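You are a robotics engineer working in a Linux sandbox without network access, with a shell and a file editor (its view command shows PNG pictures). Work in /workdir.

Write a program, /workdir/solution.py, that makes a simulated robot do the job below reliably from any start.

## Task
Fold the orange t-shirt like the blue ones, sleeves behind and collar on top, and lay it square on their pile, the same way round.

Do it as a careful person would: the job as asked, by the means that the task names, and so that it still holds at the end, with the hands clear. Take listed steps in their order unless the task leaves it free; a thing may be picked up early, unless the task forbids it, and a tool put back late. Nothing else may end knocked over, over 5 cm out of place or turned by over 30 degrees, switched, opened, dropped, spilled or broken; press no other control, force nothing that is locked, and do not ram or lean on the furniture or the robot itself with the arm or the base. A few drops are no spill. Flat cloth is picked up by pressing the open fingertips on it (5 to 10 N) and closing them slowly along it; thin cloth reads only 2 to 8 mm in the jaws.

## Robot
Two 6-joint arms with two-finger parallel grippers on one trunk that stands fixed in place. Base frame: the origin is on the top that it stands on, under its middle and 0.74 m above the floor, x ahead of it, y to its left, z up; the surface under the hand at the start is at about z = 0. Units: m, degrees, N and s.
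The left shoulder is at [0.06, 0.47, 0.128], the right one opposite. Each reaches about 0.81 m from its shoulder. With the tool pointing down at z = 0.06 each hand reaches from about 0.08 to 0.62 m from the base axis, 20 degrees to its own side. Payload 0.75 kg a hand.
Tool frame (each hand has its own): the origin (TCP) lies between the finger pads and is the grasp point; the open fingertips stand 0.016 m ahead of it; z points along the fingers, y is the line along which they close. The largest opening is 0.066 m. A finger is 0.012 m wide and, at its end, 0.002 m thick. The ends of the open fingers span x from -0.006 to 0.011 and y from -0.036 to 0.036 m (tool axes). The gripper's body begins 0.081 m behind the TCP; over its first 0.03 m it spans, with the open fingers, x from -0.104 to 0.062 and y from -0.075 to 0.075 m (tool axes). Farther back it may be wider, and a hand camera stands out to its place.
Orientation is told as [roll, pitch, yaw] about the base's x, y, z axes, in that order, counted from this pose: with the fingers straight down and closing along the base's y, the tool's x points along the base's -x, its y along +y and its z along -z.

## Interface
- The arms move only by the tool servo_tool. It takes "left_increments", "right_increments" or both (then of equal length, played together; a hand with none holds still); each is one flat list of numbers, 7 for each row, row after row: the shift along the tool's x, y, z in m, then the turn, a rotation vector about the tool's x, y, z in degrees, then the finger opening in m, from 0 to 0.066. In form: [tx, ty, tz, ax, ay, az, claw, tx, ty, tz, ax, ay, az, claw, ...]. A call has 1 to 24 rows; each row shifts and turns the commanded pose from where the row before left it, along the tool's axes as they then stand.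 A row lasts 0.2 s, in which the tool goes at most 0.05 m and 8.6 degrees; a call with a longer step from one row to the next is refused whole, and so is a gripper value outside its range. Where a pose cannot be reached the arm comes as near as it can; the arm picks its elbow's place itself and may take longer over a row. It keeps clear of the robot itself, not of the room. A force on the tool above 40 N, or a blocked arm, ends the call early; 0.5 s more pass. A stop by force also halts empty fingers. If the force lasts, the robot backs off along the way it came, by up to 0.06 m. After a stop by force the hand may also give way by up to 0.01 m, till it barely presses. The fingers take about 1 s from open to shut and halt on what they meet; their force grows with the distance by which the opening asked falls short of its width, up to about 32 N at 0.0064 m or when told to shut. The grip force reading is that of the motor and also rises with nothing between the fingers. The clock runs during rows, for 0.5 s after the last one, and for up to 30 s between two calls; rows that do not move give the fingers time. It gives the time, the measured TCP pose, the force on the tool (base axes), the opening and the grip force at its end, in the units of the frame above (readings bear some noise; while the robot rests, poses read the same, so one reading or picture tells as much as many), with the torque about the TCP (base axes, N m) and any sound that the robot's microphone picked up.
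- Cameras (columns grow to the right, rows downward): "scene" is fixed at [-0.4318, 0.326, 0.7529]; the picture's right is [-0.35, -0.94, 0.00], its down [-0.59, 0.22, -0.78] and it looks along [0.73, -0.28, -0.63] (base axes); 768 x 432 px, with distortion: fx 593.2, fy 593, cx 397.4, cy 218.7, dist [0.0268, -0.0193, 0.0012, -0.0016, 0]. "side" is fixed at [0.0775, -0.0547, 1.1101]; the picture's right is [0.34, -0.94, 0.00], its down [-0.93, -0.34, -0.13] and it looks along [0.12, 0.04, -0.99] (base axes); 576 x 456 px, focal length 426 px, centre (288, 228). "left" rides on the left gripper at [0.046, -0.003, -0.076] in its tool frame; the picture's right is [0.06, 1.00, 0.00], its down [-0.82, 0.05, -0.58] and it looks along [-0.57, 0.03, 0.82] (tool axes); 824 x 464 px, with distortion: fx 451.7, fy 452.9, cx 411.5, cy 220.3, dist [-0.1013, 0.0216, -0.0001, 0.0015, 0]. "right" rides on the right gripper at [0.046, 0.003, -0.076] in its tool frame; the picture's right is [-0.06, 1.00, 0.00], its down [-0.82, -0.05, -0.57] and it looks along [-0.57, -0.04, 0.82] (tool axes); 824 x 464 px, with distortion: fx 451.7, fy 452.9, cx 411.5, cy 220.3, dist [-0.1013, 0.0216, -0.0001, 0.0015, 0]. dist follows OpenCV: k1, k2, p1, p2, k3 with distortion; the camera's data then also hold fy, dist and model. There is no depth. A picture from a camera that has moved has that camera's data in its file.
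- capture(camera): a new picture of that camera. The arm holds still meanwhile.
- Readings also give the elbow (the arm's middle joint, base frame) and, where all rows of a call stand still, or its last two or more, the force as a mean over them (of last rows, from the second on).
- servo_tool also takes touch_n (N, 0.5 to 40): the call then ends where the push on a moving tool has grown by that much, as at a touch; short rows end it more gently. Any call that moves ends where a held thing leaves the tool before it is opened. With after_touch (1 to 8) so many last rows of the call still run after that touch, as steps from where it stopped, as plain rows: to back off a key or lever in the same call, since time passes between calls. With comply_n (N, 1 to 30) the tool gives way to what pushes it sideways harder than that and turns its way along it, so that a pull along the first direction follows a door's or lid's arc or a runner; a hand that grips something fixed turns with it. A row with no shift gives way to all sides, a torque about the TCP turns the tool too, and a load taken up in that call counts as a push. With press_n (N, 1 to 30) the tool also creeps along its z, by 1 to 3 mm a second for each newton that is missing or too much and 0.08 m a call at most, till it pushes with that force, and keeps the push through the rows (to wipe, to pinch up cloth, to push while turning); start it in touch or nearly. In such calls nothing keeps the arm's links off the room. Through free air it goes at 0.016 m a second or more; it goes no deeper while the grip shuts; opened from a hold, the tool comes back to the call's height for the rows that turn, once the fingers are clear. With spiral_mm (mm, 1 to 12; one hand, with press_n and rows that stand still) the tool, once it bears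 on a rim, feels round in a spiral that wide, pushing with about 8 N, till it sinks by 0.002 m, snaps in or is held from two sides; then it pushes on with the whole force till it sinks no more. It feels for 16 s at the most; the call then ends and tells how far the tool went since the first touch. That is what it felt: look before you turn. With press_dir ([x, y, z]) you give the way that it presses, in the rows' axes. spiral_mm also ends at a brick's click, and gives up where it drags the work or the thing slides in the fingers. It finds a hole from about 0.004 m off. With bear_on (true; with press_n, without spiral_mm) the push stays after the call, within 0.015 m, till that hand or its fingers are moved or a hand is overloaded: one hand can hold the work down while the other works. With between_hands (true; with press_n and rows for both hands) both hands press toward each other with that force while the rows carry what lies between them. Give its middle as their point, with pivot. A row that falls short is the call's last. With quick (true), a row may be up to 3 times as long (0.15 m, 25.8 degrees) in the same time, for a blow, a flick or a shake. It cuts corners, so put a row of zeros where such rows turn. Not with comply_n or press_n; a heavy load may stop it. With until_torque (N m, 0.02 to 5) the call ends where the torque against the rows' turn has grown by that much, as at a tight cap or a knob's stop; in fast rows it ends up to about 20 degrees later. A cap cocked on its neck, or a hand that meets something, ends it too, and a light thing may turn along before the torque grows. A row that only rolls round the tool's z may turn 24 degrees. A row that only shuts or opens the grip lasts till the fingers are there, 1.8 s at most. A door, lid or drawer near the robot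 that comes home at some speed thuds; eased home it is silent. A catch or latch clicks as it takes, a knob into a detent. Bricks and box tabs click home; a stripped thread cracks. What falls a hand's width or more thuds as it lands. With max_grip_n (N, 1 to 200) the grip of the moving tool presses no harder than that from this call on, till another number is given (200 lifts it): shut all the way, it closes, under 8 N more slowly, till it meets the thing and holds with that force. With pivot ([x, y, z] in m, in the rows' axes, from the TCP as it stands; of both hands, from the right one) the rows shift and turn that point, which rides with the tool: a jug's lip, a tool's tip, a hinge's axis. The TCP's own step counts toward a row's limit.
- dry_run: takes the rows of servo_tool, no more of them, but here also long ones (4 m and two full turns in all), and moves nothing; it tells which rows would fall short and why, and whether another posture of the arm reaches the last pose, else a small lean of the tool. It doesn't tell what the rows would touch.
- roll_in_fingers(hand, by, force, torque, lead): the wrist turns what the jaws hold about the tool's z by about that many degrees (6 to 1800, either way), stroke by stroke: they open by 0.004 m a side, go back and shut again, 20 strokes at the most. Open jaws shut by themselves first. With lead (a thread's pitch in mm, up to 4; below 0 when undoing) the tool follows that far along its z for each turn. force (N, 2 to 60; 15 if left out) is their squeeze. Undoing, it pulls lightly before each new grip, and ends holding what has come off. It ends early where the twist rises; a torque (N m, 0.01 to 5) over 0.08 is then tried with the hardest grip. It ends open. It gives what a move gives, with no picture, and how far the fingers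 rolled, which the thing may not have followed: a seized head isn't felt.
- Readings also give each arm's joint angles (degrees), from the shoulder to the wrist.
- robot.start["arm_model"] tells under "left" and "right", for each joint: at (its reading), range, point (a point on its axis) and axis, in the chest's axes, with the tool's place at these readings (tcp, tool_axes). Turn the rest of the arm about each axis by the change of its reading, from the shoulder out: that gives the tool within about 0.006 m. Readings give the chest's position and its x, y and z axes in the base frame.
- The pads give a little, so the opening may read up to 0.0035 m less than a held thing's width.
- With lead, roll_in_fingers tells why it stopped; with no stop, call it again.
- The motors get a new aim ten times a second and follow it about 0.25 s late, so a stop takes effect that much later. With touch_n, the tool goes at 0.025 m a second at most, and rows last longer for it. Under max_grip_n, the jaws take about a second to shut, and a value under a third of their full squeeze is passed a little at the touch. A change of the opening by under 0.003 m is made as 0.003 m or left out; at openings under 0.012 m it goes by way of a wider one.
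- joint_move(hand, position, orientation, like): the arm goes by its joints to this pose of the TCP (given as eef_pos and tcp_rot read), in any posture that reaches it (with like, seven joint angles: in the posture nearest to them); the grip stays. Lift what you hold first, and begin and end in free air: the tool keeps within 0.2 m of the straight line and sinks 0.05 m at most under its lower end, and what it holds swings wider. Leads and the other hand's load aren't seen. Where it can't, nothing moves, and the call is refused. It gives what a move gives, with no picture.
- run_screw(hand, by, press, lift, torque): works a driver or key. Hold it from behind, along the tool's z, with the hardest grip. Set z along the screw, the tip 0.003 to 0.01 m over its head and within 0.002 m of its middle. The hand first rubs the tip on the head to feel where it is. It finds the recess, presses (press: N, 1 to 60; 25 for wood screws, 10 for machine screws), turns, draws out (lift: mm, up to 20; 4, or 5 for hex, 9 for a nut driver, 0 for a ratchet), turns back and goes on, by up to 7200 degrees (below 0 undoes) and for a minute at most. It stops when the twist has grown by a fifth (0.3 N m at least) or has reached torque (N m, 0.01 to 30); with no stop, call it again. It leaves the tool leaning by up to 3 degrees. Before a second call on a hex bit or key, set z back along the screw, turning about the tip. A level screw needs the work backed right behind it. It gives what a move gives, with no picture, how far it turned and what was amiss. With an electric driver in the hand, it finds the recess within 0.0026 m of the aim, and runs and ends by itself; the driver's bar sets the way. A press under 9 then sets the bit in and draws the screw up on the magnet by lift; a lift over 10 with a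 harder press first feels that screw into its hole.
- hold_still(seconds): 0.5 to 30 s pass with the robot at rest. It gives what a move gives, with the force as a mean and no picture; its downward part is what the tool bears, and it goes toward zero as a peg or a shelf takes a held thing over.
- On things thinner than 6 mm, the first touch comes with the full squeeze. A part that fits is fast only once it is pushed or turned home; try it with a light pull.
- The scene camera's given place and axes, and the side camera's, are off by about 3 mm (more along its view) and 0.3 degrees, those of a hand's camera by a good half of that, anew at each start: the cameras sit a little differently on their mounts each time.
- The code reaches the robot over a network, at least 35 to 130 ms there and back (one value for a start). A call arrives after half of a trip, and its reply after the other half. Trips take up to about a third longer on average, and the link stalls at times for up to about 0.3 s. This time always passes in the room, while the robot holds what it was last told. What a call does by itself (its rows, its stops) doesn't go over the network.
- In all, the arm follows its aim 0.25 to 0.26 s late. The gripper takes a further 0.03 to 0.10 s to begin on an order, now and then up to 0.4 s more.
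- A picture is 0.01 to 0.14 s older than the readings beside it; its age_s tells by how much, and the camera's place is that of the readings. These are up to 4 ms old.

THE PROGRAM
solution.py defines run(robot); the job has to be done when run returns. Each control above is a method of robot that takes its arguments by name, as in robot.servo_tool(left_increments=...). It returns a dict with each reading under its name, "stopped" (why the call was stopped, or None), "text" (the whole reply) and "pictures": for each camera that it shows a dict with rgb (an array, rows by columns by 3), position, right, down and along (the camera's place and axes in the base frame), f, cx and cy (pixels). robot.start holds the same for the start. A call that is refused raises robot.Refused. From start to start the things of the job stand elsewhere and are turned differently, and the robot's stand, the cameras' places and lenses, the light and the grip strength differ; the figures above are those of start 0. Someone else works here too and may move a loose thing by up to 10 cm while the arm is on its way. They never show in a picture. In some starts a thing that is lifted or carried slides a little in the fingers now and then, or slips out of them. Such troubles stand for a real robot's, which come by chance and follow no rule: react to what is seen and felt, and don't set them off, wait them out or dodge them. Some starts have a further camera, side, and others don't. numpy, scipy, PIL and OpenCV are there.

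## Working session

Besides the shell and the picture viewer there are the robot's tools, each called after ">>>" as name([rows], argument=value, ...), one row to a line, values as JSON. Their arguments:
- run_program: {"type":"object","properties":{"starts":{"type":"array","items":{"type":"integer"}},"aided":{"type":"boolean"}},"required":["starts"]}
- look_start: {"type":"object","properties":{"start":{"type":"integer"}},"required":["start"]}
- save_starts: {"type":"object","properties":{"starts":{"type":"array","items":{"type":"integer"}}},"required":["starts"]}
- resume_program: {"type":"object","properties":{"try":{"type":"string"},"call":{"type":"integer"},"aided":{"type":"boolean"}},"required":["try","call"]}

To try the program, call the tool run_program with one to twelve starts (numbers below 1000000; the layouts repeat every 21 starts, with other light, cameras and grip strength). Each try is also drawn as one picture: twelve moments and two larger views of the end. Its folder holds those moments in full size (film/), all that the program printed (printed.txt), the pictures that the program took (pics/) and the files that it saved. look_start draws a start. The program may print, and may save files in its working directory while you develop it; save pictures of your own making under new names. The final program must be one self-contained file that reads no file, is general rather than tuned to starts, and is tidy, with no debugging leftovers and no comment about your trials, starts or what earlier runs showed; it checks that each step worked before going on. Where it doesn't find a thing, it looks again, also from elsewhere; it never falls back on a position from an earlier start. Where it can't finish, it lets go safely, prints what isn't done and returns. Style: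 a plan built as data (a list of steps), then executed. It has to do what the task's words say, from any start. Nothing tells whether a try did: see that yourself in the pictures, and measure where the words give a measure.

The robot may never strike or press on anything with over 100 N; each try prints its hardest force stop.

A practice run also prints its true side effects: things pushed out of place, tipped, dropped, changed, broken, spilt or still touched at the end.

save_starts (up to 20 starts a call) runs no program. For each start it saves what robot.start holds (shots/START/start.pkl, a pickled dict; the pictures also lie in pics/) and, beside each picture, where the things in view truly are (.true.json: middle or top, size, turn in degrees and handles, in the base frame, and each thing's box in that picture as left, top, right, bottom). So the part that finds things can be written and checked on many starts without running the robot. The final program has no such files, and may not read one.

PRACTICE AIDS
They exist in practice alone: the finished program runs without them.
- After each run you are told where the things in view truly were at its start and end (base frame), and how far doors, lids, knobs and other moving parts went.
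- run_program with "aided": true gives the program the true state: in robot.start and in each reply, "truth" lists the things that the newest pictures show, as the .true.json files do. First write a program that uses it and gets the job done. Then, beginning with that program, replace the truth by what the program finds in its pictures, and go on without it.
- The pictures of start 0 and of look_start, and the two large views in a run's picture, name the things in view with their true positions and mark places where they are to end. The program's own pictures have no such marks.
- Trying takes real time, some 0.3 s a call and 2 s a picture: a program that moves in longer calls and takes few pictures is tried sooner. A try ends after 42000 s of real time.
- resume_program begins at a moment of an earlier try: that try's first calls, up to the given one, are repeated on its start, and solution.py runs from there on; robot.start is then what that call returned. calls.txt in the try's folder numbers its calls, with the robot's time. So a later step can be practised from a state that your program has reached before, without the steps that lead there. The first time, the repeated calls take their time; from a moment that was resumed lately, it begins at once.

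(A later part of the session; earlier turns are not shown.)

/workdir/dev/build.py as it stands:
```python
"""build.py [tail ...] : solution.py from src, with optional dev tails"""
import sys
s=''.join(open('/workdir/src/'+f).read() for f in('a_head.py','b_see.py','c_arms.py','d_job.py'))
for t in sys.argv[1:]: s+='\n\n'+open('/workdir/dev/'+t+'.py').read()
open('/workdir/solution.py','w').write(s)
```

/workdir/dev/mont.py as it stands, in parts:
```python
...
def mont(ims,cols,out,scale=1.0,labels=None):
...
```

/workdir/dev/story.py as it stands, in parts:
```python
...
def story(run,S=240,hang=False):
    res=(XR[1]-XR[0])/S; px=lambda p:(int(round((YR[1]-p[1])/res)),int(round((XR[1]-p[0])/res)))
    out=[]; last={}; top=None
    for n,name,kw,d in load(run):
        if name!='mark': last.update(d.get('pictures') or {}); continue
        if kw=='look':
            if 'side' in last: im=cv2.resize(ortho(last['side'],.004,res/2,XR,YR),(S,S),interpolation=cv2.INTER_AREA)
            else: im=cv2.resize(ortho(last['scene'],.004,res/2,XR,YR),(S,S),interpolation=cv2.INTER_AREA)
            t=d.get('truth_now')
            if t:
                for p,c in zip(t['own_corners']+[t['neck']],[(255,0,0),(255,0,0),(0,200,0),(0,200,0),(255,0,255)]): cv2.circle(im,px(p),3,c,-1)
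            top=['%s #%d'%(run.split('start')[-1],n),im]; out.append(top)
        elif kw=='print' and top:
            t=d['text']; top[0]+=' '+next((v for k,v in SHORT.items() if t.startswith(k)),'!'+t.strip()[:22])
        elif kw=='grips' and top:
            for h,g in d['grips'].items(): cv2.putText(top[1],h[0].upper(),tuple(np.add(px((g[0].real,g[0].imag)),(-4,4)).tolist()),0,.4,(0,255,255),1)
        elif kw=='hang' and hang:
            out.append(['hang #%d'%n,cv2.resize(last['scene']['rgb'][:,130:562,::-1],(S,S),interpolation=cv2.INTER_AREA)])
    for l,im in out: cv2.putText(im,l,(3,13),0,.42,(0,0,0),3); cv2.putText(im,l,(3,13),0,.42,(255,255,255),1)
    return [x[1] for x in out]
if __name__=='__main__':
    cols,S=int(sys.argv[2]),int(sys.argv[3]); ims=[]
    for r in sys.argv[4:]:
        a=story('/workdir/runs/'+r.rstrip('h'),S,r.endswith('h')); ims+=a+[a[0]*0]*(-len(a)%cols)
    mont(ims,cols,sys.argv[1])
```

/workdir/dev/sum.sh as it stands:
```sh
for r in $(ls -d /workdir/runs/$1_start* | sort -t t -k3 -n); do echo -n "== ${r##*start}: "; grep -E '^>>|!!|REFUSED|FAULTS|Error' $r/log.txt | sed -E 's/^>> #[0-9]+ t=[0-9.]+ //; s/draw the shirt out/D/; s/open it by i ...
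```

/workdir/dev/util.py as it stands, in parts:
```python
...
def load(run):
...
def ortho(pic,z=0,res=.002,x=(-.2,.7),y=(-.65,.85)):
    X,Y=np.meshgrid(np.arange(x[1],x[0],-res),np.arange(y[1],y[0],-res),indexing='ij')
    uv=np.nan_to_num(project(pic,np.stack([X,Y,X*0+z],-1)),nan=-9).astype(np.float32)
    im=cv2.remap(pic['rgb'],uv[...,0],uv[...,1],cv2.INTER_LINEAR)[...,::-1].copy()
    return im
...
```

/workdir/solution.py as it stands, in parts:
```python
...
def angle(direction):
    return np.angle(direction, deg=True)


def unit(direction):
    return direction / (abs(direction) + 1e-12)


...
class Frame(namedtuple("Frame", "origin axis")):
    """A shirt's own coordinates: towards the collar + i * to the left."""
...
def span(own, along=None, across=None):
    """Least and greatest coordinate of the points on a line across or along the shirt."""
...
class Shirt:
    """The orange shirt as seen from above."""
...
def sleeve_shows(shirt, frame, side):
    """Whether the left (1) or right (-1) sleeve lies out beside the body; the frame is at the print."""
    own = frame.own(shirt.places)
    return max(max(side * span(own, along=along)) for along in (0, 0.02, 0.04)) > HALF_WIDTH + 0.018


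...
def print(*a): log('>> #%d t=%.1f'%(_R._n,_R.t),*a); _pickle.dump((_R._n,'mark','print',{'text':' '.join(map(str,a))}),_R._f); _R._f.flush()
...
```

>>> run_program(starts=[4203,4205,4206,4207,4209,4210,4211,4213,4214,4215,4216,4217], aided=false)

```text
start 4203: the program ran to its end; ended at 1042 s after 749 calls; force stops 0; side effects: none; picture: runs/073_start4203/film.png
truly, at the start (base frame, m): orange t-shirt middle [0.219, 0.025, 0.028], its own corners (two of the hem, then the upper outer ends) [[0.181, -0.01, 0.002], [0.194, 0.05, 0.002], [0.154, 0.066, 0.01], [0.242, -0.04, 0.001]], the middle of its top edge [0.275, 0.052, 0.016], 20% lying open; folded blue t-shirt middle [0.233, -0.251, 0.031], turned -104.0 degrees; folded blue t-shirt middle [0.231, -0.249, 0.01], turned -107.0 degrees; shallow washing basket middle [0.48, 0.55, 0.03], turned -90.0 degrees
truly, at the end (base frame, m): orange t-shirt middle [0.225, -0.25, 0.056], its own corners (two of the hem, then the upper outer ends) [[0.296, -0.239, 0.047], [0.297, -0.287, 0.047], [0.28, -0.224, 0.043], [0.225, -0.271, 0.057]], the middle of its top edge [0.34, -0.276, 0.043], 29% lying open; shallow washing basket middle [0.481, 0.556, 0.03], turned -90.0 degrees; folded blue t-shirt middle [0.233, -0.251, 0.031], turned -104.0 degrees; folded blue t-shirt middle [0.231, -0.249, 0.01], turned -106.0 degrees

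start 4205: the program ran to its end; ended at 168 s after 122 calls; force stops 0; side effects: none; picture: runs/073_start4205/film.png
truly, at the start (base frame, m): orange t-shirt middle [0.237, 0.173, 0.028], its own corners (two of the hem, then the upper outer ends) [[0.193, 0.146, 0.002], [0.218, 0.202, 0.002], [0.182, 0.226, 0.01], [0.246, 0.104, 0.001]], the middle of its top edge [0.298, 0.187, 0.016], 20% lying open; folded blue t-shirt middle [0.24, -0.265, 0.031], turned -90.0 degrees; folded blue t-shirt middle [0.239, -0.263, 0.01], turned -92.0 degrees; shallow washing basket middle [0.48, 0.65, 0.03], turned -90.0 degrees
truly, at the end (base frame, m): orange t-shirt middle [0.221, -0.266, 0.058], its own corners (two of the hem, then the upper outer ends) [[0.286, -0.234, 0.044], [0.293, -0.262, 0.043], [0.269, -0.23, 0.044], [0.235, -0.278, 0.062]], the middle of its top edge [0.338, -0.27, 0.043], 28% lying open; shallow washing basket middle [0.48, 0.65, 0.03], turned -90.0 degrees; folded blue t-shirt middle [0.24, -0.265, 0.031], turned -90.0 degrees; folded blue t-shirt middle [0.239, -0.263, 0.01], turned -92.0 degrees

start 4206: the program ran to its end; ended at 168 s after 126 calls; force stops 0; side effects: none; picture: runs/073_start4206/film.png
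truly, at the start (base frame, m): orange t-shirt middle [0.232, 0.161, 0.028], its own corners (two of the hem, then the upper outer ends) [[0.19, 0.131, 0.002], [0.21, 0.189, 0.002], [0.171, 0.209, 0.01], [0.247, 0.094, 0.001]], the middle of its top edge [0.291, 0.182, 0.016], 20% lying open; shallow washing basket middle [0.48, 0.6, 0.03], turned -90.0 degrees; folded blue t-shirt middle [0.156, -0.177, 0.031], turned -97.0 degrees; folded blue t-shirt middle [0.154, -0.179, 0.01], turned -99.0 degrees
truly, at the end (base frame, m): orange t-shirt middle [0.14, -0.175, 0.055], its own corners (two of the hem, then the upper outer ends) [[0.216, -0.162, 0.048], [0.214, -0.178, 0.052], [0.195, -0.114, 0.043], [0.154, -0.21, 0.051]], the middle of its top edge [0.255, -0.203, 0.049], 28% lying open; shallow washing basket middle [0.48, 0.6, 0.03], turned -90.0 degrees

start 4207: the program ran to its end; ended at 978 s after 708 calls; force stops 0; side effects: none; picture: runs/073_start4207/film.png
truly, at the start (base frame, m): orange t-shirt middle [0.158, 0.177, 0.028], its own corners (two of the hem, then the upper outer ends) [[0.121, 0.141, 0.002], [0.133, 0.201, 0.002], [0.092, 0.215, 0.01], [0.183, 0.112, 0.001]], the middle of its top edge [0.214, 0.205, 0.015], 20% lying open; folded blue t-shirt middle [0.24, -0.138, 0.031], turned -64.0 degrees; folded blue t-shirt middle [0.237, -0.138, 0.01], turned -66.0 degrees; shallow washing basket middle [0.48, 0.65, 0.03], turned -90.0 degrees
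truly, at the end (base frame, m): orange t-shirt middle [0.195, -0.171, 0.052], its own corners (two of the hem, then the upper outer ends) [[0.255, -0.108, 0.055], [0.256, -0.187, 0.045], [0.169, -0.181, 0.043], [0.272, -0.155, 0.043]], the middle of its top edge [0.296, -0.115, 0.043], 31% lying open; shallow washing basket middle [0.48, 0.65, 0.03], turned -90.0 degrees

start 4209: the program ran to its end; ended at 1037 s after 754 calls; force stops 0; side effects: none; picture: runs/073_start4209/film.png
truly, at the start (base frame, m): orange t-shirt middle [0.23, 0.156, 0.028], its own corners (two of the hem, then the upper outer ends) [[0.181, 0.14, 0.002], [0.218, 0.189, 0.002], [0.187, 0.22, 0.01], [0.224, 0.088, 0.001]], the middle of its top edge [0.292, 0.158, 0.016], 20% lying open; folded blue t-shirt middle [0.192, -0.201, 0.031], turned -108.0 degrees; folded blue t-shirt middle [0.19, -0.196, 0.01], turned -111.0 degrees
truly, at the end (base frame, m): orange t-shirt middle [0.295, 0.137, 0.01], its own corners (two of the hem, then the upper outer ends) [[0.395, 0.32, 0.002], [0.192, 0.346, 0.002], [0.299, 0.078, 0.001], [0.417, 0.001, 0.001]], the middle of its top edge [0.208, -0.041, 0.002], 65% lying open; shallow washing basket middle [0.48, 0.65, 0.03], turned -90.0 degrees; folded blue t-shirt middle [0.193, -0.202, 0.031], turned -108.0 degrees

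start 4210: the program ran to its end; ended at 1200 s after 841 calls; force stops 0; side effects: none; picture: runs/073_start4210/film.png
truly, at the start (base frame, m): orange t-shirt middle [0.168, 0.085, 0.028], its own corners (two of the hem, then the upper outer ends) [[0.119, 0.069, 0.002], [0.156, 0.118, 0.002], [0.126, 0.149, 0.01], [0.161, 0.016, 0.001]], the middle of its top edge [0.23, 0.085, 0.016], 20% lying open; folded blue t-shirt middle [0.252, -0.206, 0.031], turned -89.0 degrees; folded blue t-shirt middle [0.251, -0.203, 0.01], turned -92.0 degrees; shallow washing basket middle [0.48, 0.6, 0.03], turned -90.0 degrees
truly, at the end (base frame, m): orange t-shirt middle [0.246, -0.214, 0.055], its own corners (two of the hem, then the upper outer ends) [[0.315, -0.181, 0.043], [0.29, -0.24, 0.047], [0.322, -0.193, 0.044], [0.243, -0.235, 0.064]], the middle of its top edge [0.358, -0.19, 0.045], 30% lying open; shallow washing basket middle [0.48, 0.6, 0.03], turned -90.0 degrees; folded blue t-shirt middle [0.253, -0.206, 0.031], turned -89.0 degrees

start 4211: the program ran to its end; ended at 580 s after 437 calls; force stops 0; side effects: none; picture: runs/073_start4211/film.png
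truly, at the start (base frame, m): orange t-shirt middle [0.162, 0.073, 0.028], its own corners (two of the hem, then the upper outer ends) [[0.139, 0.027, 0.002], [0.13, 0.087, 0.002], [0.087, 0.087, 0.01], [0.207, 0.02, 0.001]], the middle of its top edge [0.205, 0.118, 0.015], 20% lying open; folded blue t-shirt middle [0.254, -0.226, 0.031], turned -115.0 degrees; folded blue t-shirt middle [0.252, -0.218, 0.01], turned -118.0 degrees
truly, at the end (base frame, m): orange t-shirt middle [0.232, -0.221, 0.056], its own corners (two of the hem, then the upper outer ends) [[0.331, -0.223, 0.043], [0.294, -0.258, 0.048], [0.272, -0.191, 0.042], [0.246, -0.248, 0.057]], the middle of its top edge [0.325, -0.295, 0.043], 29% lying open; shallow washing basket middle [0.48, 0.55, 0.03], turned -90.0 degrees; folded blue t-shirt middle [0.254, -0.226, 0.031], turned -115.0 degrees; folded blue t-shirt middle [0.252, -0.218, 0.01], turned -118.0 degrees

start 4213: the program ran to its end; ended at 212 s after 144 calls; force stops 0; side effects: none; picture: runs/073_start4213/film.png
truly, at the start (base frame, m): orange t-shirt middle [0.134, 0.122, 0.028], its own corners (two of the hem, then the upper outer ends) [[0.088, 0.099, 0.002], [0.118, 0.153, 0.002], [0.083, 0.179, 0.01], [0.137, 0.053, 0.001]], the middle of its top edge [0.196, 0.132, 0.015], 20% lying open; shallow washing basket middle [0.43, 0.65, 0.03], turned -90.0 degrees; folded blue t-shirt middle [0.179, -0.214, 0.031], turned -117.0 degrees; folded blue t-shirt middle [0.177, -0.205, 0.01], turned -120.0 degrees
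truly, at the end (base frame, m): orange t-shirt middle [0.158, -0.209, 0.055], its own corners (two of the hem, then the upper outer ends) [[0.238, -0.217, 0.052], [0.214, -0.263, 0.046], [0.21, -0.192, 0.043], [0.162, -0.23, 0.056]], the middle of its top edge [0.267, -0.262, 0.043], 30% lying open; shallow washing basket middle [0.43, 0.65, 0.03], turned -90.0 degrees; folded blue t-shirt middle [0.179, -0.214, 0.031], turned -117.0 degrees

start 4214: the program ran to its end; ended at 1017 s after 720 calls; force stops 0; side effects: none; picture: runs/073_start4214/film.png
truly, at the start (base frame, m): orange t-shirt middle [0.112, 0.142, 0.028], its own corners (two of the hem, then the upper outer ends) [[0.091, 0.095, 0.002], [0.08, 0.155, 0.002], [0.037, 0.154, 0.01], [0.159, 0.091, 0.001]], the middle of its top edge [0.154, 0.189, 0.016], 20% lying open; folded blue t-shirt middle [0.151, -0.202, 0.031], turned -63.0 degrees; folded blue t-shirt middle [0.147, -0.204, 0.01], turned -65.0 degrees
truly, at the end (base frame, m): orange t-shirt middle [0.118, -0.199, 0.054], its own corners (two of the hem, then the upper outer ends) [[0.186, -0.135, 0.044], [0.165, -0.154, 0.049], [0.129, -0.124, 0.043], [0.167, -0.216, 0.059]], the middle of its top edge [0.229, -0.159, 0.044], 27% lying open; shallow washing basket middle [0.43, 0.6, 0.03], turned -90.0 degrees

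start 4215: the program ran to its end; ended at 1090 s after 769 calls; force stops 0; side effects: none; picture: runs/073_start4215/film.png
truly, at the start (base frame, m): orange t-shirt middle [0.167, 0.049, 0.028], its own corners (two of the hem, then the upper outer ends) [[0.124, 0.02, 0.002], [0.145, 0.077, 0.002], [0.107, 0.098, 0.01], [0.18, -0.018, 0.001]], the middle of its top edge [0.226, 0.069, 0.016], 20% lying open; folded blue t-shirt middle [0.165, -0.236, 0.031], turned -86.0 degrees; shallow washing basket middle [0.43, 0.6, 0.03], turned -90.0 degrees; folded blue t-shirt middle [0.166, -0.231, 0.01], turned -89.0 degrees
truly, at the end (base frame, m): orange t-shirt middle [0.148, -0.232, 0.056], its own corners (two of the hem, then the upper outer ends) [[0.205, -0.165, 0.047], [0.228, -0.238, 0.052], [0.161, -0.146, 0.043], [0.211, -0.187, 0.043]], the middle of its top edge [0.273, -0.283, 0.05], 28% lying open; shallow washing basket middle [0.43, 0.6, 0.03], turned -90.0 degrees; folded blue t-shirt middle [0.166, -0.235, 0.031], turned -86.0 degrees; folded blue t-shirt middle [0.166, -0.229, 0.01], turned -88.0 degrees

start 4216: the program ran to its end; ended at 180 s after 131 calls; force stops 0; side effects: none; picture: runs/073_start4216/film.png
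truly, at the start (base frame, m): orange t-shirt middle [0.173, 0.164, 0.028], its own corners (two of the hem, then the upper outer ends) [[0.125, 0.145, 0.002], [0.159, 0.196, 0.002], [0.127, 0.225, 0.01], [0.171, 0.095, 0.001]], the middle of its top edge [0.235, 0.169, 0.015], 20% lying open; folded blue t-shirt middle [0.151, -0.214, 0.031], turned -59.0 degrees; shallow washing basket middle [0.48, 0.65, 0.03], turned -90.0 degrees; folded blue t-shirt middle [0.147, -0.216, 0.01], turned -62.0 degrees
truly, at the end (base frame, m): orange t-shirt middle [0.133, -0.219, 0.054], its own corners (two of the hem, then the upper outer ends) [[0.186, -0.154, 0.046], [0.204, -0.185, 0.048], [0.175, -0.162, 0.043], [0.171, -0.233, 0.051]], the middle of its top edge [0.244, -0.173, 0.043], 29% lying open; shallow washing basket middle [0.48, 0.65, 0.03], turned -90.0 degrees; folded blue t-shirt middle [0.151, -0.214, 0.031], turned -59.0 degrees

start 4217: the program ran to its end; ended at 256 s after 185 calls; force stops 0; side effects: none; picture: runs/073_start4217/film.png
truly, at the start (base frame, m): orange t-shirt middle [0.182, 0.132, 0.028], its own corners (two of the hem, then the upper outer ends) [[0.144, 0.097, 0.002], [0.157, 0.157, 0.002], [0.117, 0.172, 0.01], [0.205, 0.067, 0.001]], the middle of its top edge [0.238, 0.159, 0.016], 20% lying open; shallow washing basket middle [0.43, 0.6, 0.03], turned -90.0 degrees; folded blue t-shirt middle [0.108, -0.205, 0.031], turned -82.0 degrees; folded blue t-shirt middle [0.108, -0.197, 0.01], turned -85.0 degrees
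truly, at the end (base frame, m): orange t-shirt middle [0.088, -0.19, 0.054], its own corners (two of the hem, then the upper outer ends) [[0.138, -0.151, 0.05], [0.154, -0.174, 0.059], [0.133, -0.171, 0.044], [0.141, -0.197, 0.064]], the middle of its top edge [0.219, -0.22, 0.043], 28% lying open; shallow washing basket middle [0.43, 0.6, 0.03], turned -90.0 degrees
```

```bash
cd /workdir; bash dev/sum.sh 073 | sed -E "s/FAULTS //g; s/the shirt (has|differs|sticks|is not|does not|lies)[a-z ,']*//g; s/pile's/edge/g; s/ +/ /g" | cut -c1-1100; python3 dev/build.py; cd dev; python3 t22.py 073 | cut -c1-200
```

```text
== 4203: D E S F S P P P C D E S F C S D E S F P H Z the orange shirt is not in sight (-13+7j) edge 0.57 size 1.71 out 1.26 square 0.48 middle 0.00 print 0.47 smooth 0.91 pile 0.00 U P H Z the orange shirt is not in sight (-2-0j) edge 0.25 size 0.63 out 0.56 square 0.74 middle 0.67 print -0.65 smooth 0.72 pile 0.00 DONE t=1042.1 real=8618
== 4205: D E S P H Z (-2-0j) edge 0.25 size 0.38 out 0.56 square 0.66 middle 0.93 print -0.67 smooth 0.89 pile 0.00 DONE t=167.4 real=3202
== 4206: D E S P H Z (2-6j) edge 0.30 size 0.29 out 0.32 square 0.51 middle 0.69 print 0.51 smooth 0.63 pile 0.00 DONE t=167.5 real=3114
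== 4207: D E C S P P P C S !! #171 servo_tool: left hand out of reach, approached as far as the arm can: row 9 (row 9: the arm would me !! #172 servo_tool: the right wrist leant on something, up to 8 N P P D E D E D E S D E C S (dry l other) P P H Z (-12-10j) edge 0.70 size 0.46 out 1.03 square 0.68 middle 0.33 print 0.68 smooth 1.25 pile 0.00 U P H Z (10-11j) edge 0.61 size 0.04 out 0.56 square 0.78 middle 0.22 print 1.52 smooth 1.10 pile 0.00 U P H !! #670 servo_tool: right hand out of reach, approached as far as the arm can: row 15 (row 15: the arm can't Z (-24+8j) edge 1.11 size 1.54 out 1.62 square 0.80 middle 1.06 print 1.61 smooth 1.01 pile 0.00 NOT t=978.3 real=11100
== 4209: D E C S P P H Z (-13-2j) edge 0.66 size 0.88 out 1.38 square 0.46 middle 0.54 print 0.54 smooth 0.86 pile 0.00 U !! #183 servo_tool: stopped in row 1 (right hand): the held thing left the tool; the commanded pose is now t stopped in row 1 (right hand): the held thing left the tool; the commanded pose is now the measured one D E D D E S P H Z (11-1j) edge 0.61 size 0.88 out 1.26 square 0.32 middle 0.19 print 0.01 smooth 0.71 pile 0.00 U !! #380 servo_tool: stopped in row 1 (right hand): the held thing left the tool; the commanded pose is now t stopped in row 1 (right hand): the held thing left the tool; the commanded pose is now the measured one (14-0j) edge 0.70 size 0.79 out 1.38 square 0.34 middle 0.22 print -0.14 smooth 0.87 pile 0.00 U P P C S P H Z (-1+1j) edge 0.61 size 1.54 out 1.15 square 0.66 middle 0.49 print 0.42 smooth 0.86 pile 0.00 U P P P P P C S (dry l other) (dry l other) S NOT t=1036.4 real=12382
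== 4210: D E C S P H Z (-9-1j) edge 0.93 size 1.04 out 1.26 square 0.72 middle 0.67 print -1.42 smooth 0.58 pile 0.00 U P P C S S D E S F P H Z (-4+6j) edge 0.57 size 1.46 out 1.26 square 0.91 middle 0.64 print -1.19 smooth 0.65 pile 0.00 U P P C S C S P H Z (-4+2j) edge 0.66 size 0.96 out 0.91 square 1.03 middle 0.06 print -1.75 smooth 0.51 pile 0.00 NOT t=1199.7 real=10177
== 4211: D E S D E S F S F C D E D E S F P !! #329 servo_tool: stopped in row 1 (left hand): the held thing left the tool; the commanded pose is now th stopped in row 1 (left hand): the held thing left the tool; the commanded pose is now the measured one P P P H Z (-10-5j) edge 0.84 size 0.63 out 0.79 square 0.54 middle 0.37 print 0.12 smooth 0.71 pile 0.00 DONE t=579.4 real=7181
== 4213: D E C S P H Z (-1-5j) edge 0.43 size 0.54 out 0.68 square 0.26 middle 0.16 print 0.29 smooth 0.70 pile 0.00 DONE t=211.6 real=3979
== 4214: D D E D E D E D E S F P P P H Z (1-4j) edge 0.34 size 0.63 out 1.03 square 0.68 middle 0.39 print 0.20 smooth 0.98 pile 0.00 U P P P P P the right hand holds no cloth C S D E C S C S P P P H Z (-14+1j) edge 0.61 size 0.29 out 1.03 square 0.53 middle 0.59 print -0.07 smooth 0.79 pile 0.00 NOT t=1017.1 real=11803
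== 4215: D E the right hand holds no cloth E S P H Z (-4-5j) edge 0.70 size 1.79 out 1.50 square 0.75 middle 1.48 print 0.47 smooth 0.66 pile 0.00 U D D E C S P P P P H Z (5-0j) edge 0.30 size 0.79 out 0.79 square 0.80 middle 0.51 print 1.36 smooth 0.92 pile 0.00 U P H Z (6+3j) edge 0.52 size 0.79 out 0.56 square 0.56 middle 0.01 print 1.21 smooth 0.76 pile 0.00 U P C S P H Z (1-7j) edge 0.52 size 0.71 out 0.56 square 0.54 middle 1.14 print 0.18 smooth 1.24 pile 0.00 U P H Z (-6+2j) edge 0.48 size 0.63 out 0.79 square 0.41 middle 1.67 print 0.17 smooth 1.13 pile 0.00 NOT t=1090.0 real=12978
== 4216: D E S P H Z (-3+4j) edge 0.43 size 0.38 out 0.44 square 0.59 middle 0.61 print 0.20 smooth 0.93 pile 0.00 DONE t=180.2 real=3163
== 4217: D E S C S F P H Z 6j edge 0.57 size 0.46 out 0.44 square 0.59 middle 0.75 print -0.21 smooth 0.65 pile 0.00 DONE t=255.9 real=4679
073:4203 top 0.000 open 0.00 | size 236 208 mid  13   1 turn  13 fill 0.857 area 0.0428 print 0.0040 at -38   0 | a [-101.  122.] b [-102.   97.] box [-120.  130. -117.  113.]
073:4203 top 0.000 open 0.00 | size 242 194 mid   7   4 turn   3 fill 0.848 area 0.0404 print 0.0045 at -29 -10 | a [-110.  119.] b [-88.  96.] box [-114.  130.  -93.  103.]
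073:4205 top 0.000 open 0.00 | size 236 198 mid  -2   4 turn  -0 fill 0.858 area 0.0408 print 0.0044 at -29 -16 | a [-116.  109.] b [-91.  94.] box [-120.  116.  -95.  104.]
073:4206 top 0.000 open 0.00 | size 242 184 mid   3  -3 turn  -4 fill 0.871 area 0.0395 print 0.0039 at -35  -9 | a [-113.  108.] b [-92.  88.] box [-117.  120.  -96.   95.]
073:4207 top 0.000 open 0.00 | size 246 193 mid -13  -8 turn   2 fill 0.837 area 0.0404 print 0.0038 at -36  11 | a [-123.   99.] b [-102.   83.] box [-132.  108. -108.   92.]
073:4207 top 0.000 open 0.00 | size 234 191 mid  10  -4 turn   3 fill 0.849 area 0.0387 print 0.0035 at -41   1 | a [-101.  116.] b [-94.  83.] box [-104.  125. -101.   96.]
073:4207 top 0.000 open 0.00 | size 251 206 mid -25  -1 turn   7 fill 0.833 area 0.0439 print 0.0034 at -36  27 | a [-134.   90.] b [-102.  102.] box [-141.   96. -113.  111.]
073:4209 top 0.000 open 0.00 | size 247 193 mid -12  -1 turn  -2 fill 0.855 area 0.0415 print 0.0039 at -33  -7 | a [-122.  100.] b [-96.  91.] box [-139.  112. -100.   94.]
073:4209 top 0.000 open 0.00 | size 246 188 mid  11   2 turn   2 fill 0.893 area 0.0421 print 0.0041 at -23   1 | a [-110.  128.] b [-90.  94.] box [-114.  136.  -91.   98.]
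073:4209 top 0.000 open 0.00 | size 244 188 mid  13   2 turn   1 fill 0.901 area 0.0420 print 0.0041 at -20   0 | a [-107.  130.] b [-90.  94.] box [-110.  136.  -93.   98.]
073:4209 top 0.000 open 0.00 | size 266 183 mid  -1   6 turn   0 fill 0.847 area 0.0419 print 0.0039 at -20  -5 | a [-127.  117.] b [-84.  95.] box [-134.  132.  -86.   97.]
073:4210 top 0.000 open 0.00 | size 261 190 mid   4 -20 turn   7 fill 0.863 area 0.0436 print 0.0048 at -34 -10 | a [-115.  118.] b [-113.   69.] box [-124.  142. -117.   82.]
073:4210 top 0.000 open 0.00 | size 253 209 mid  19 -22 turn  10 fill 0.856 area 0.0459 print 0.0046 at -38  -8 | a [-99. 132.] b [-121.   75.] box [-118.  151. -127.   94.]
073:4210 top 0.000 open 0.00 | size 240 210 mid  13 -23 turn   6 fill 0.871 area 0.0447 print 0.0049 at -39   8 | a [-108.  125.] b [-117.   77.] box [-116.  136. -119.   90.]
073:4211 top 0.000 open 0.00 | size 235 198 mid  -8  -7 turn  -3 fill 0.869 area 0.0413 print 0.0040 at -32  -3 | a [-118.   95.] b [-105.   90.] box [-127.  106. -108.   97.]
073:4213 top 0.000 open 0.00 | size 242 198 mid  -2  -8 turn   0 fill 0.869 area 0.0426 print 0.0039 at -36   3 | a [-113.  114.] b [-104.   89.] box [-123.  120. -107.   91.]
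073:4214 top 0.000 open 0.00 | size 232 206 mid   7   0 turn   6 fill 0.833 area 0.0406 print 0.0040 at -37  -8 | a [-107.  113.] b [-100.   90.] box [-119.  120. -111.   92.]
073:4214 top 0.000 open 0.00 | size 235 184 mid -13   8 turn  -1 fill 0.890 area 0.0394 print 0.0041 at -35  -8 | a [-128.  100.] b [-81.  94.] box [-132.  105.  -86.   99.]
073:4215 top 0.000 open 0.00 | size 274 175 mid  -7   4 turn   3 fill 0.797 area 0.0389 print 0.0039 at -13 -24 | a [-113.  120.] b [-79.  90.] box [-141.  134.  -82.   96.]
073:4215 top 0.000 open 0.00 | size 232 206 mid   5  -5 turn   6 fill 0.872 area 0.0425 print 0.0034 at -36  -4 | a [-108.  112.] b [-101.   94.] box [-114.  123. -115.  101.]
073:4215 top 0.000 open 0.00 | size 225 208 mid   6  -3 turn   5 fill 0.886 area 0.0422 print 0.0035 at -41   5 | a [-103.  113.] b [-102.   97.] box [-110.  122. -104.  105.]
073:4215 top 0.000 open 0.00 | size 239 193 mid  -1   0 turn   3 fill 0.856 area 0.0403 print 0.0040 at -37 -21 | a [-115.  104.] b [-93.  87.] box [-124.  124. -101.   98.]
073:4215 top 0.000 open 0.00 | size 243 191 mid  -5   6 turn  -2 fill 0.885 area 0.0418 print 0.0040 at -35 -30 | a [-124.  104.] b [-88.  97.] box [-129.  116.  -91.  100.]
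073:4216 top 0.000 open 0.00 | size 240 196 mid  -1   1 turn  -2 fill 0.886 area 0.0423 print 0.0040 at -39  -2 | a [-120.  110.] b [-90.  99.] box [-123.  117.  -98.  102.]
073:4217 top 0.000 open 0.00 | size 239 187 mid   0   9 turn  -1 fill 0.891 area 0.0408 print 0.0042 at -33 -10 | a [-118.  109.] b [-82. 100.] box [-121.  120.  -83.  103.]
```

View /workdir/view/b.png

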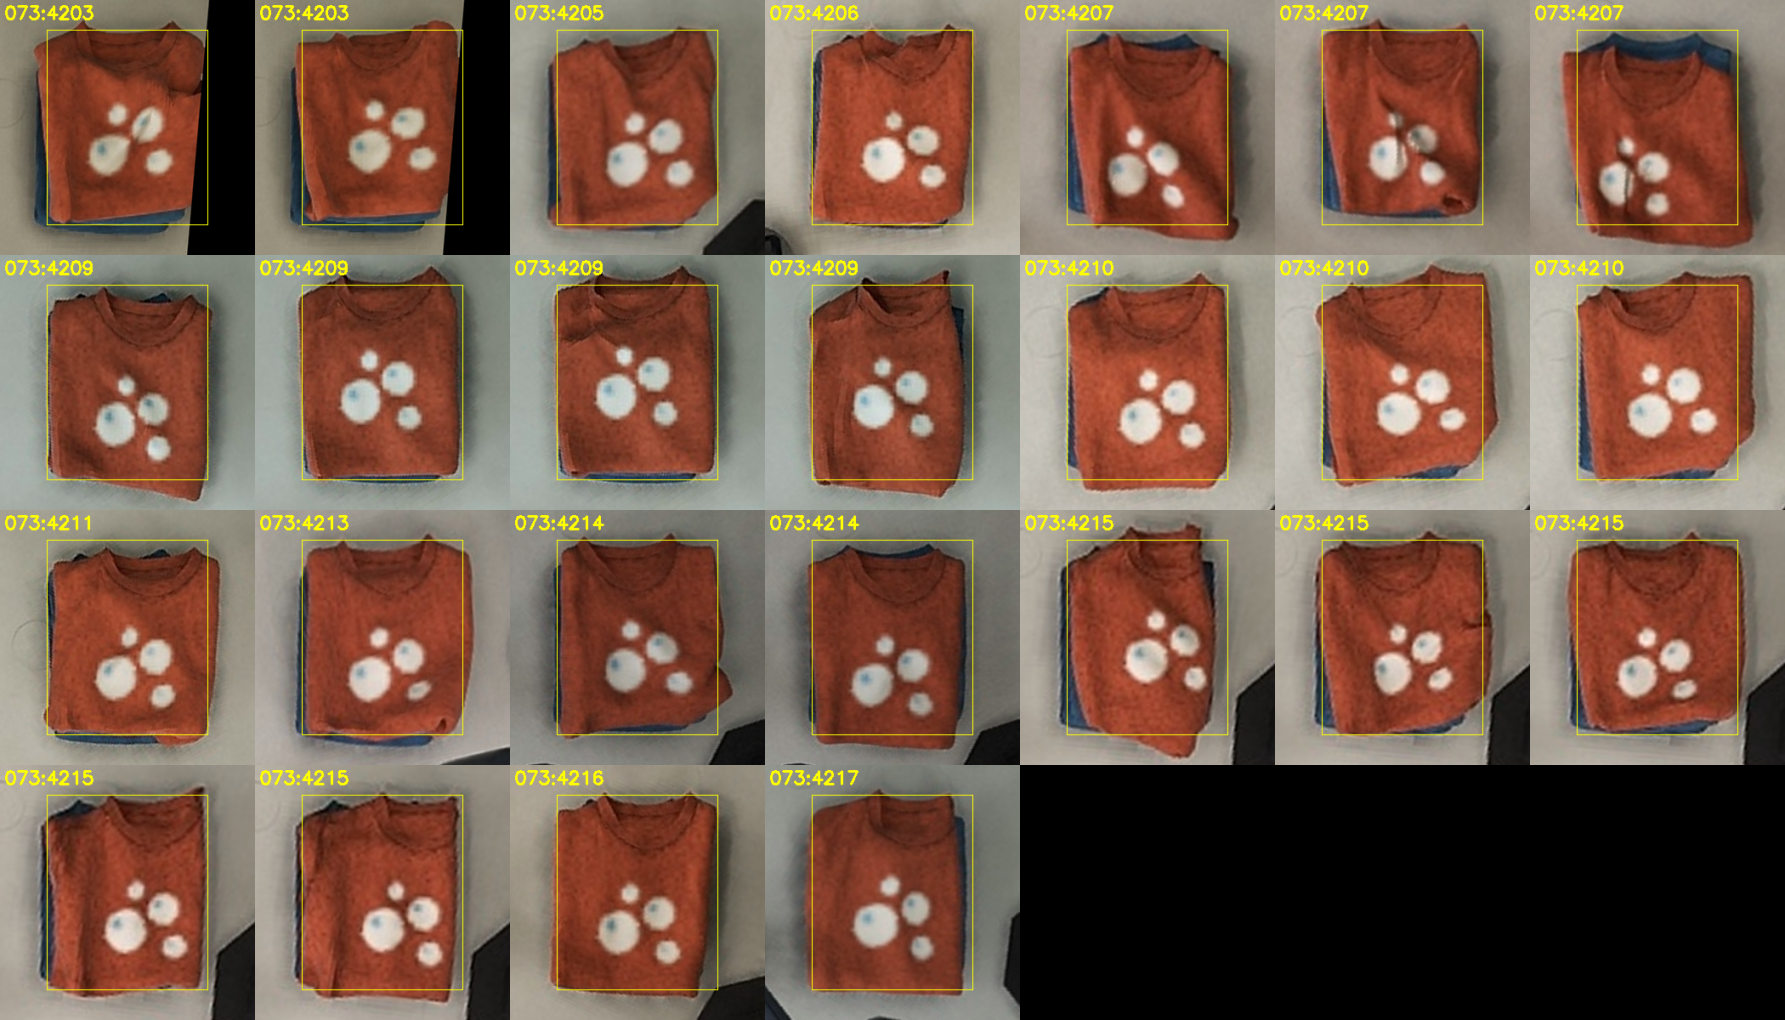

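```bash
cd /workdir/dev; cat > t43.py <<'E'
"""states after U and P, with the failed checks of spread_frame"""
from looks import *
import solution as S, types
from story import load
def checks(shirt):
    if shirt.print is None: return 'noprint'
    frame, stations = S.Frame(shirt.print, 1), np.arange(-0.22, -0.095, 0.01)
    for _ in range(3):
        own = frame.own(shirt.places)
        sides = np.array([S.span(own, along=a) for a in stations])
        slope, offset = np.polyfit(stations, sides.mean(1), 1)
        frame = S.Frame(frame(1j * offset), frame.axis * S.unit(1 + 1j * slope))
    own, hw = frame.own(shirt.places), np.diff(sides)[:, 0] / 2
    ends = np.array([S.span(own, across=a) for a in (-0.06, 0.06)])
    hem = np.array([S.span(own, across=a)[0] for a in (-S.FOLD_LINE, S.FOLD_LINE)])
    c=dict(ang=abs(S.angle(frame.axis))<30,hw=abs(hw-S.HALF_WIDTH).max()<.022,med=np.median(hw)>S.HALF_WIDTH,pr=abs(frame.own(shirt.print).imag-.005)<.02,
       hemend=abs(ends[:,0]+.26).max()<.032,top=abs(ends[:,1]-.15).max()<.032,hem=hem.max()<-.245,slv=S.sleeve_shows(shirt,frame,1))
    return ' '.join(k for k,v in c.items() if not v)+' %d %d'%tuple(ends[::-1,1]*1e3)
if __name__=='__main__':
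  ims=[]
  for pat in sys.argv[2:]:
    for run in sorted(glob.glob('/workdir/runs/'+pat)):
        prev=''; pic=None; L=load(run)
        for i,(n,name,kw,d) in enumerate(L):
            if name=='capture' and kw['camera']=='side': pic=d['pictures']['side']
            if name=='mark' and kw=='print' and not d['text'].startswith(' '): prev=d['text']
            if name=='mark' and kw=='look' and prev.startswith(('take it','spread')):
                nxt=[x[3]['text'] for x in L[i:i+4] if x[1]=='mark' and x[2]=='print'][:1]
                if prev.startswith('spread') and nxt and nxt[0].startswith('fold'): continue
                im=ortho(pic,0,.003,(.02,.62),(-.12,.48)); sh=S.Shirt(d['seen']/100.)
                cv2.putText(im,'%s#%d %s'%(run[-4:],n,prev[:6]),(2,11),0,.42,(0,255,255),1); cv2.putText(im,checks(sh) if prev.startswith('spread') else '',(2,195),0,.42,(0,255,255),1); ims.append(im)
  mont(ims,9,sys.argv[1]); print(len(ims))
E
python3 t43.py ../view/a.png '073*'
```

```text
51
```

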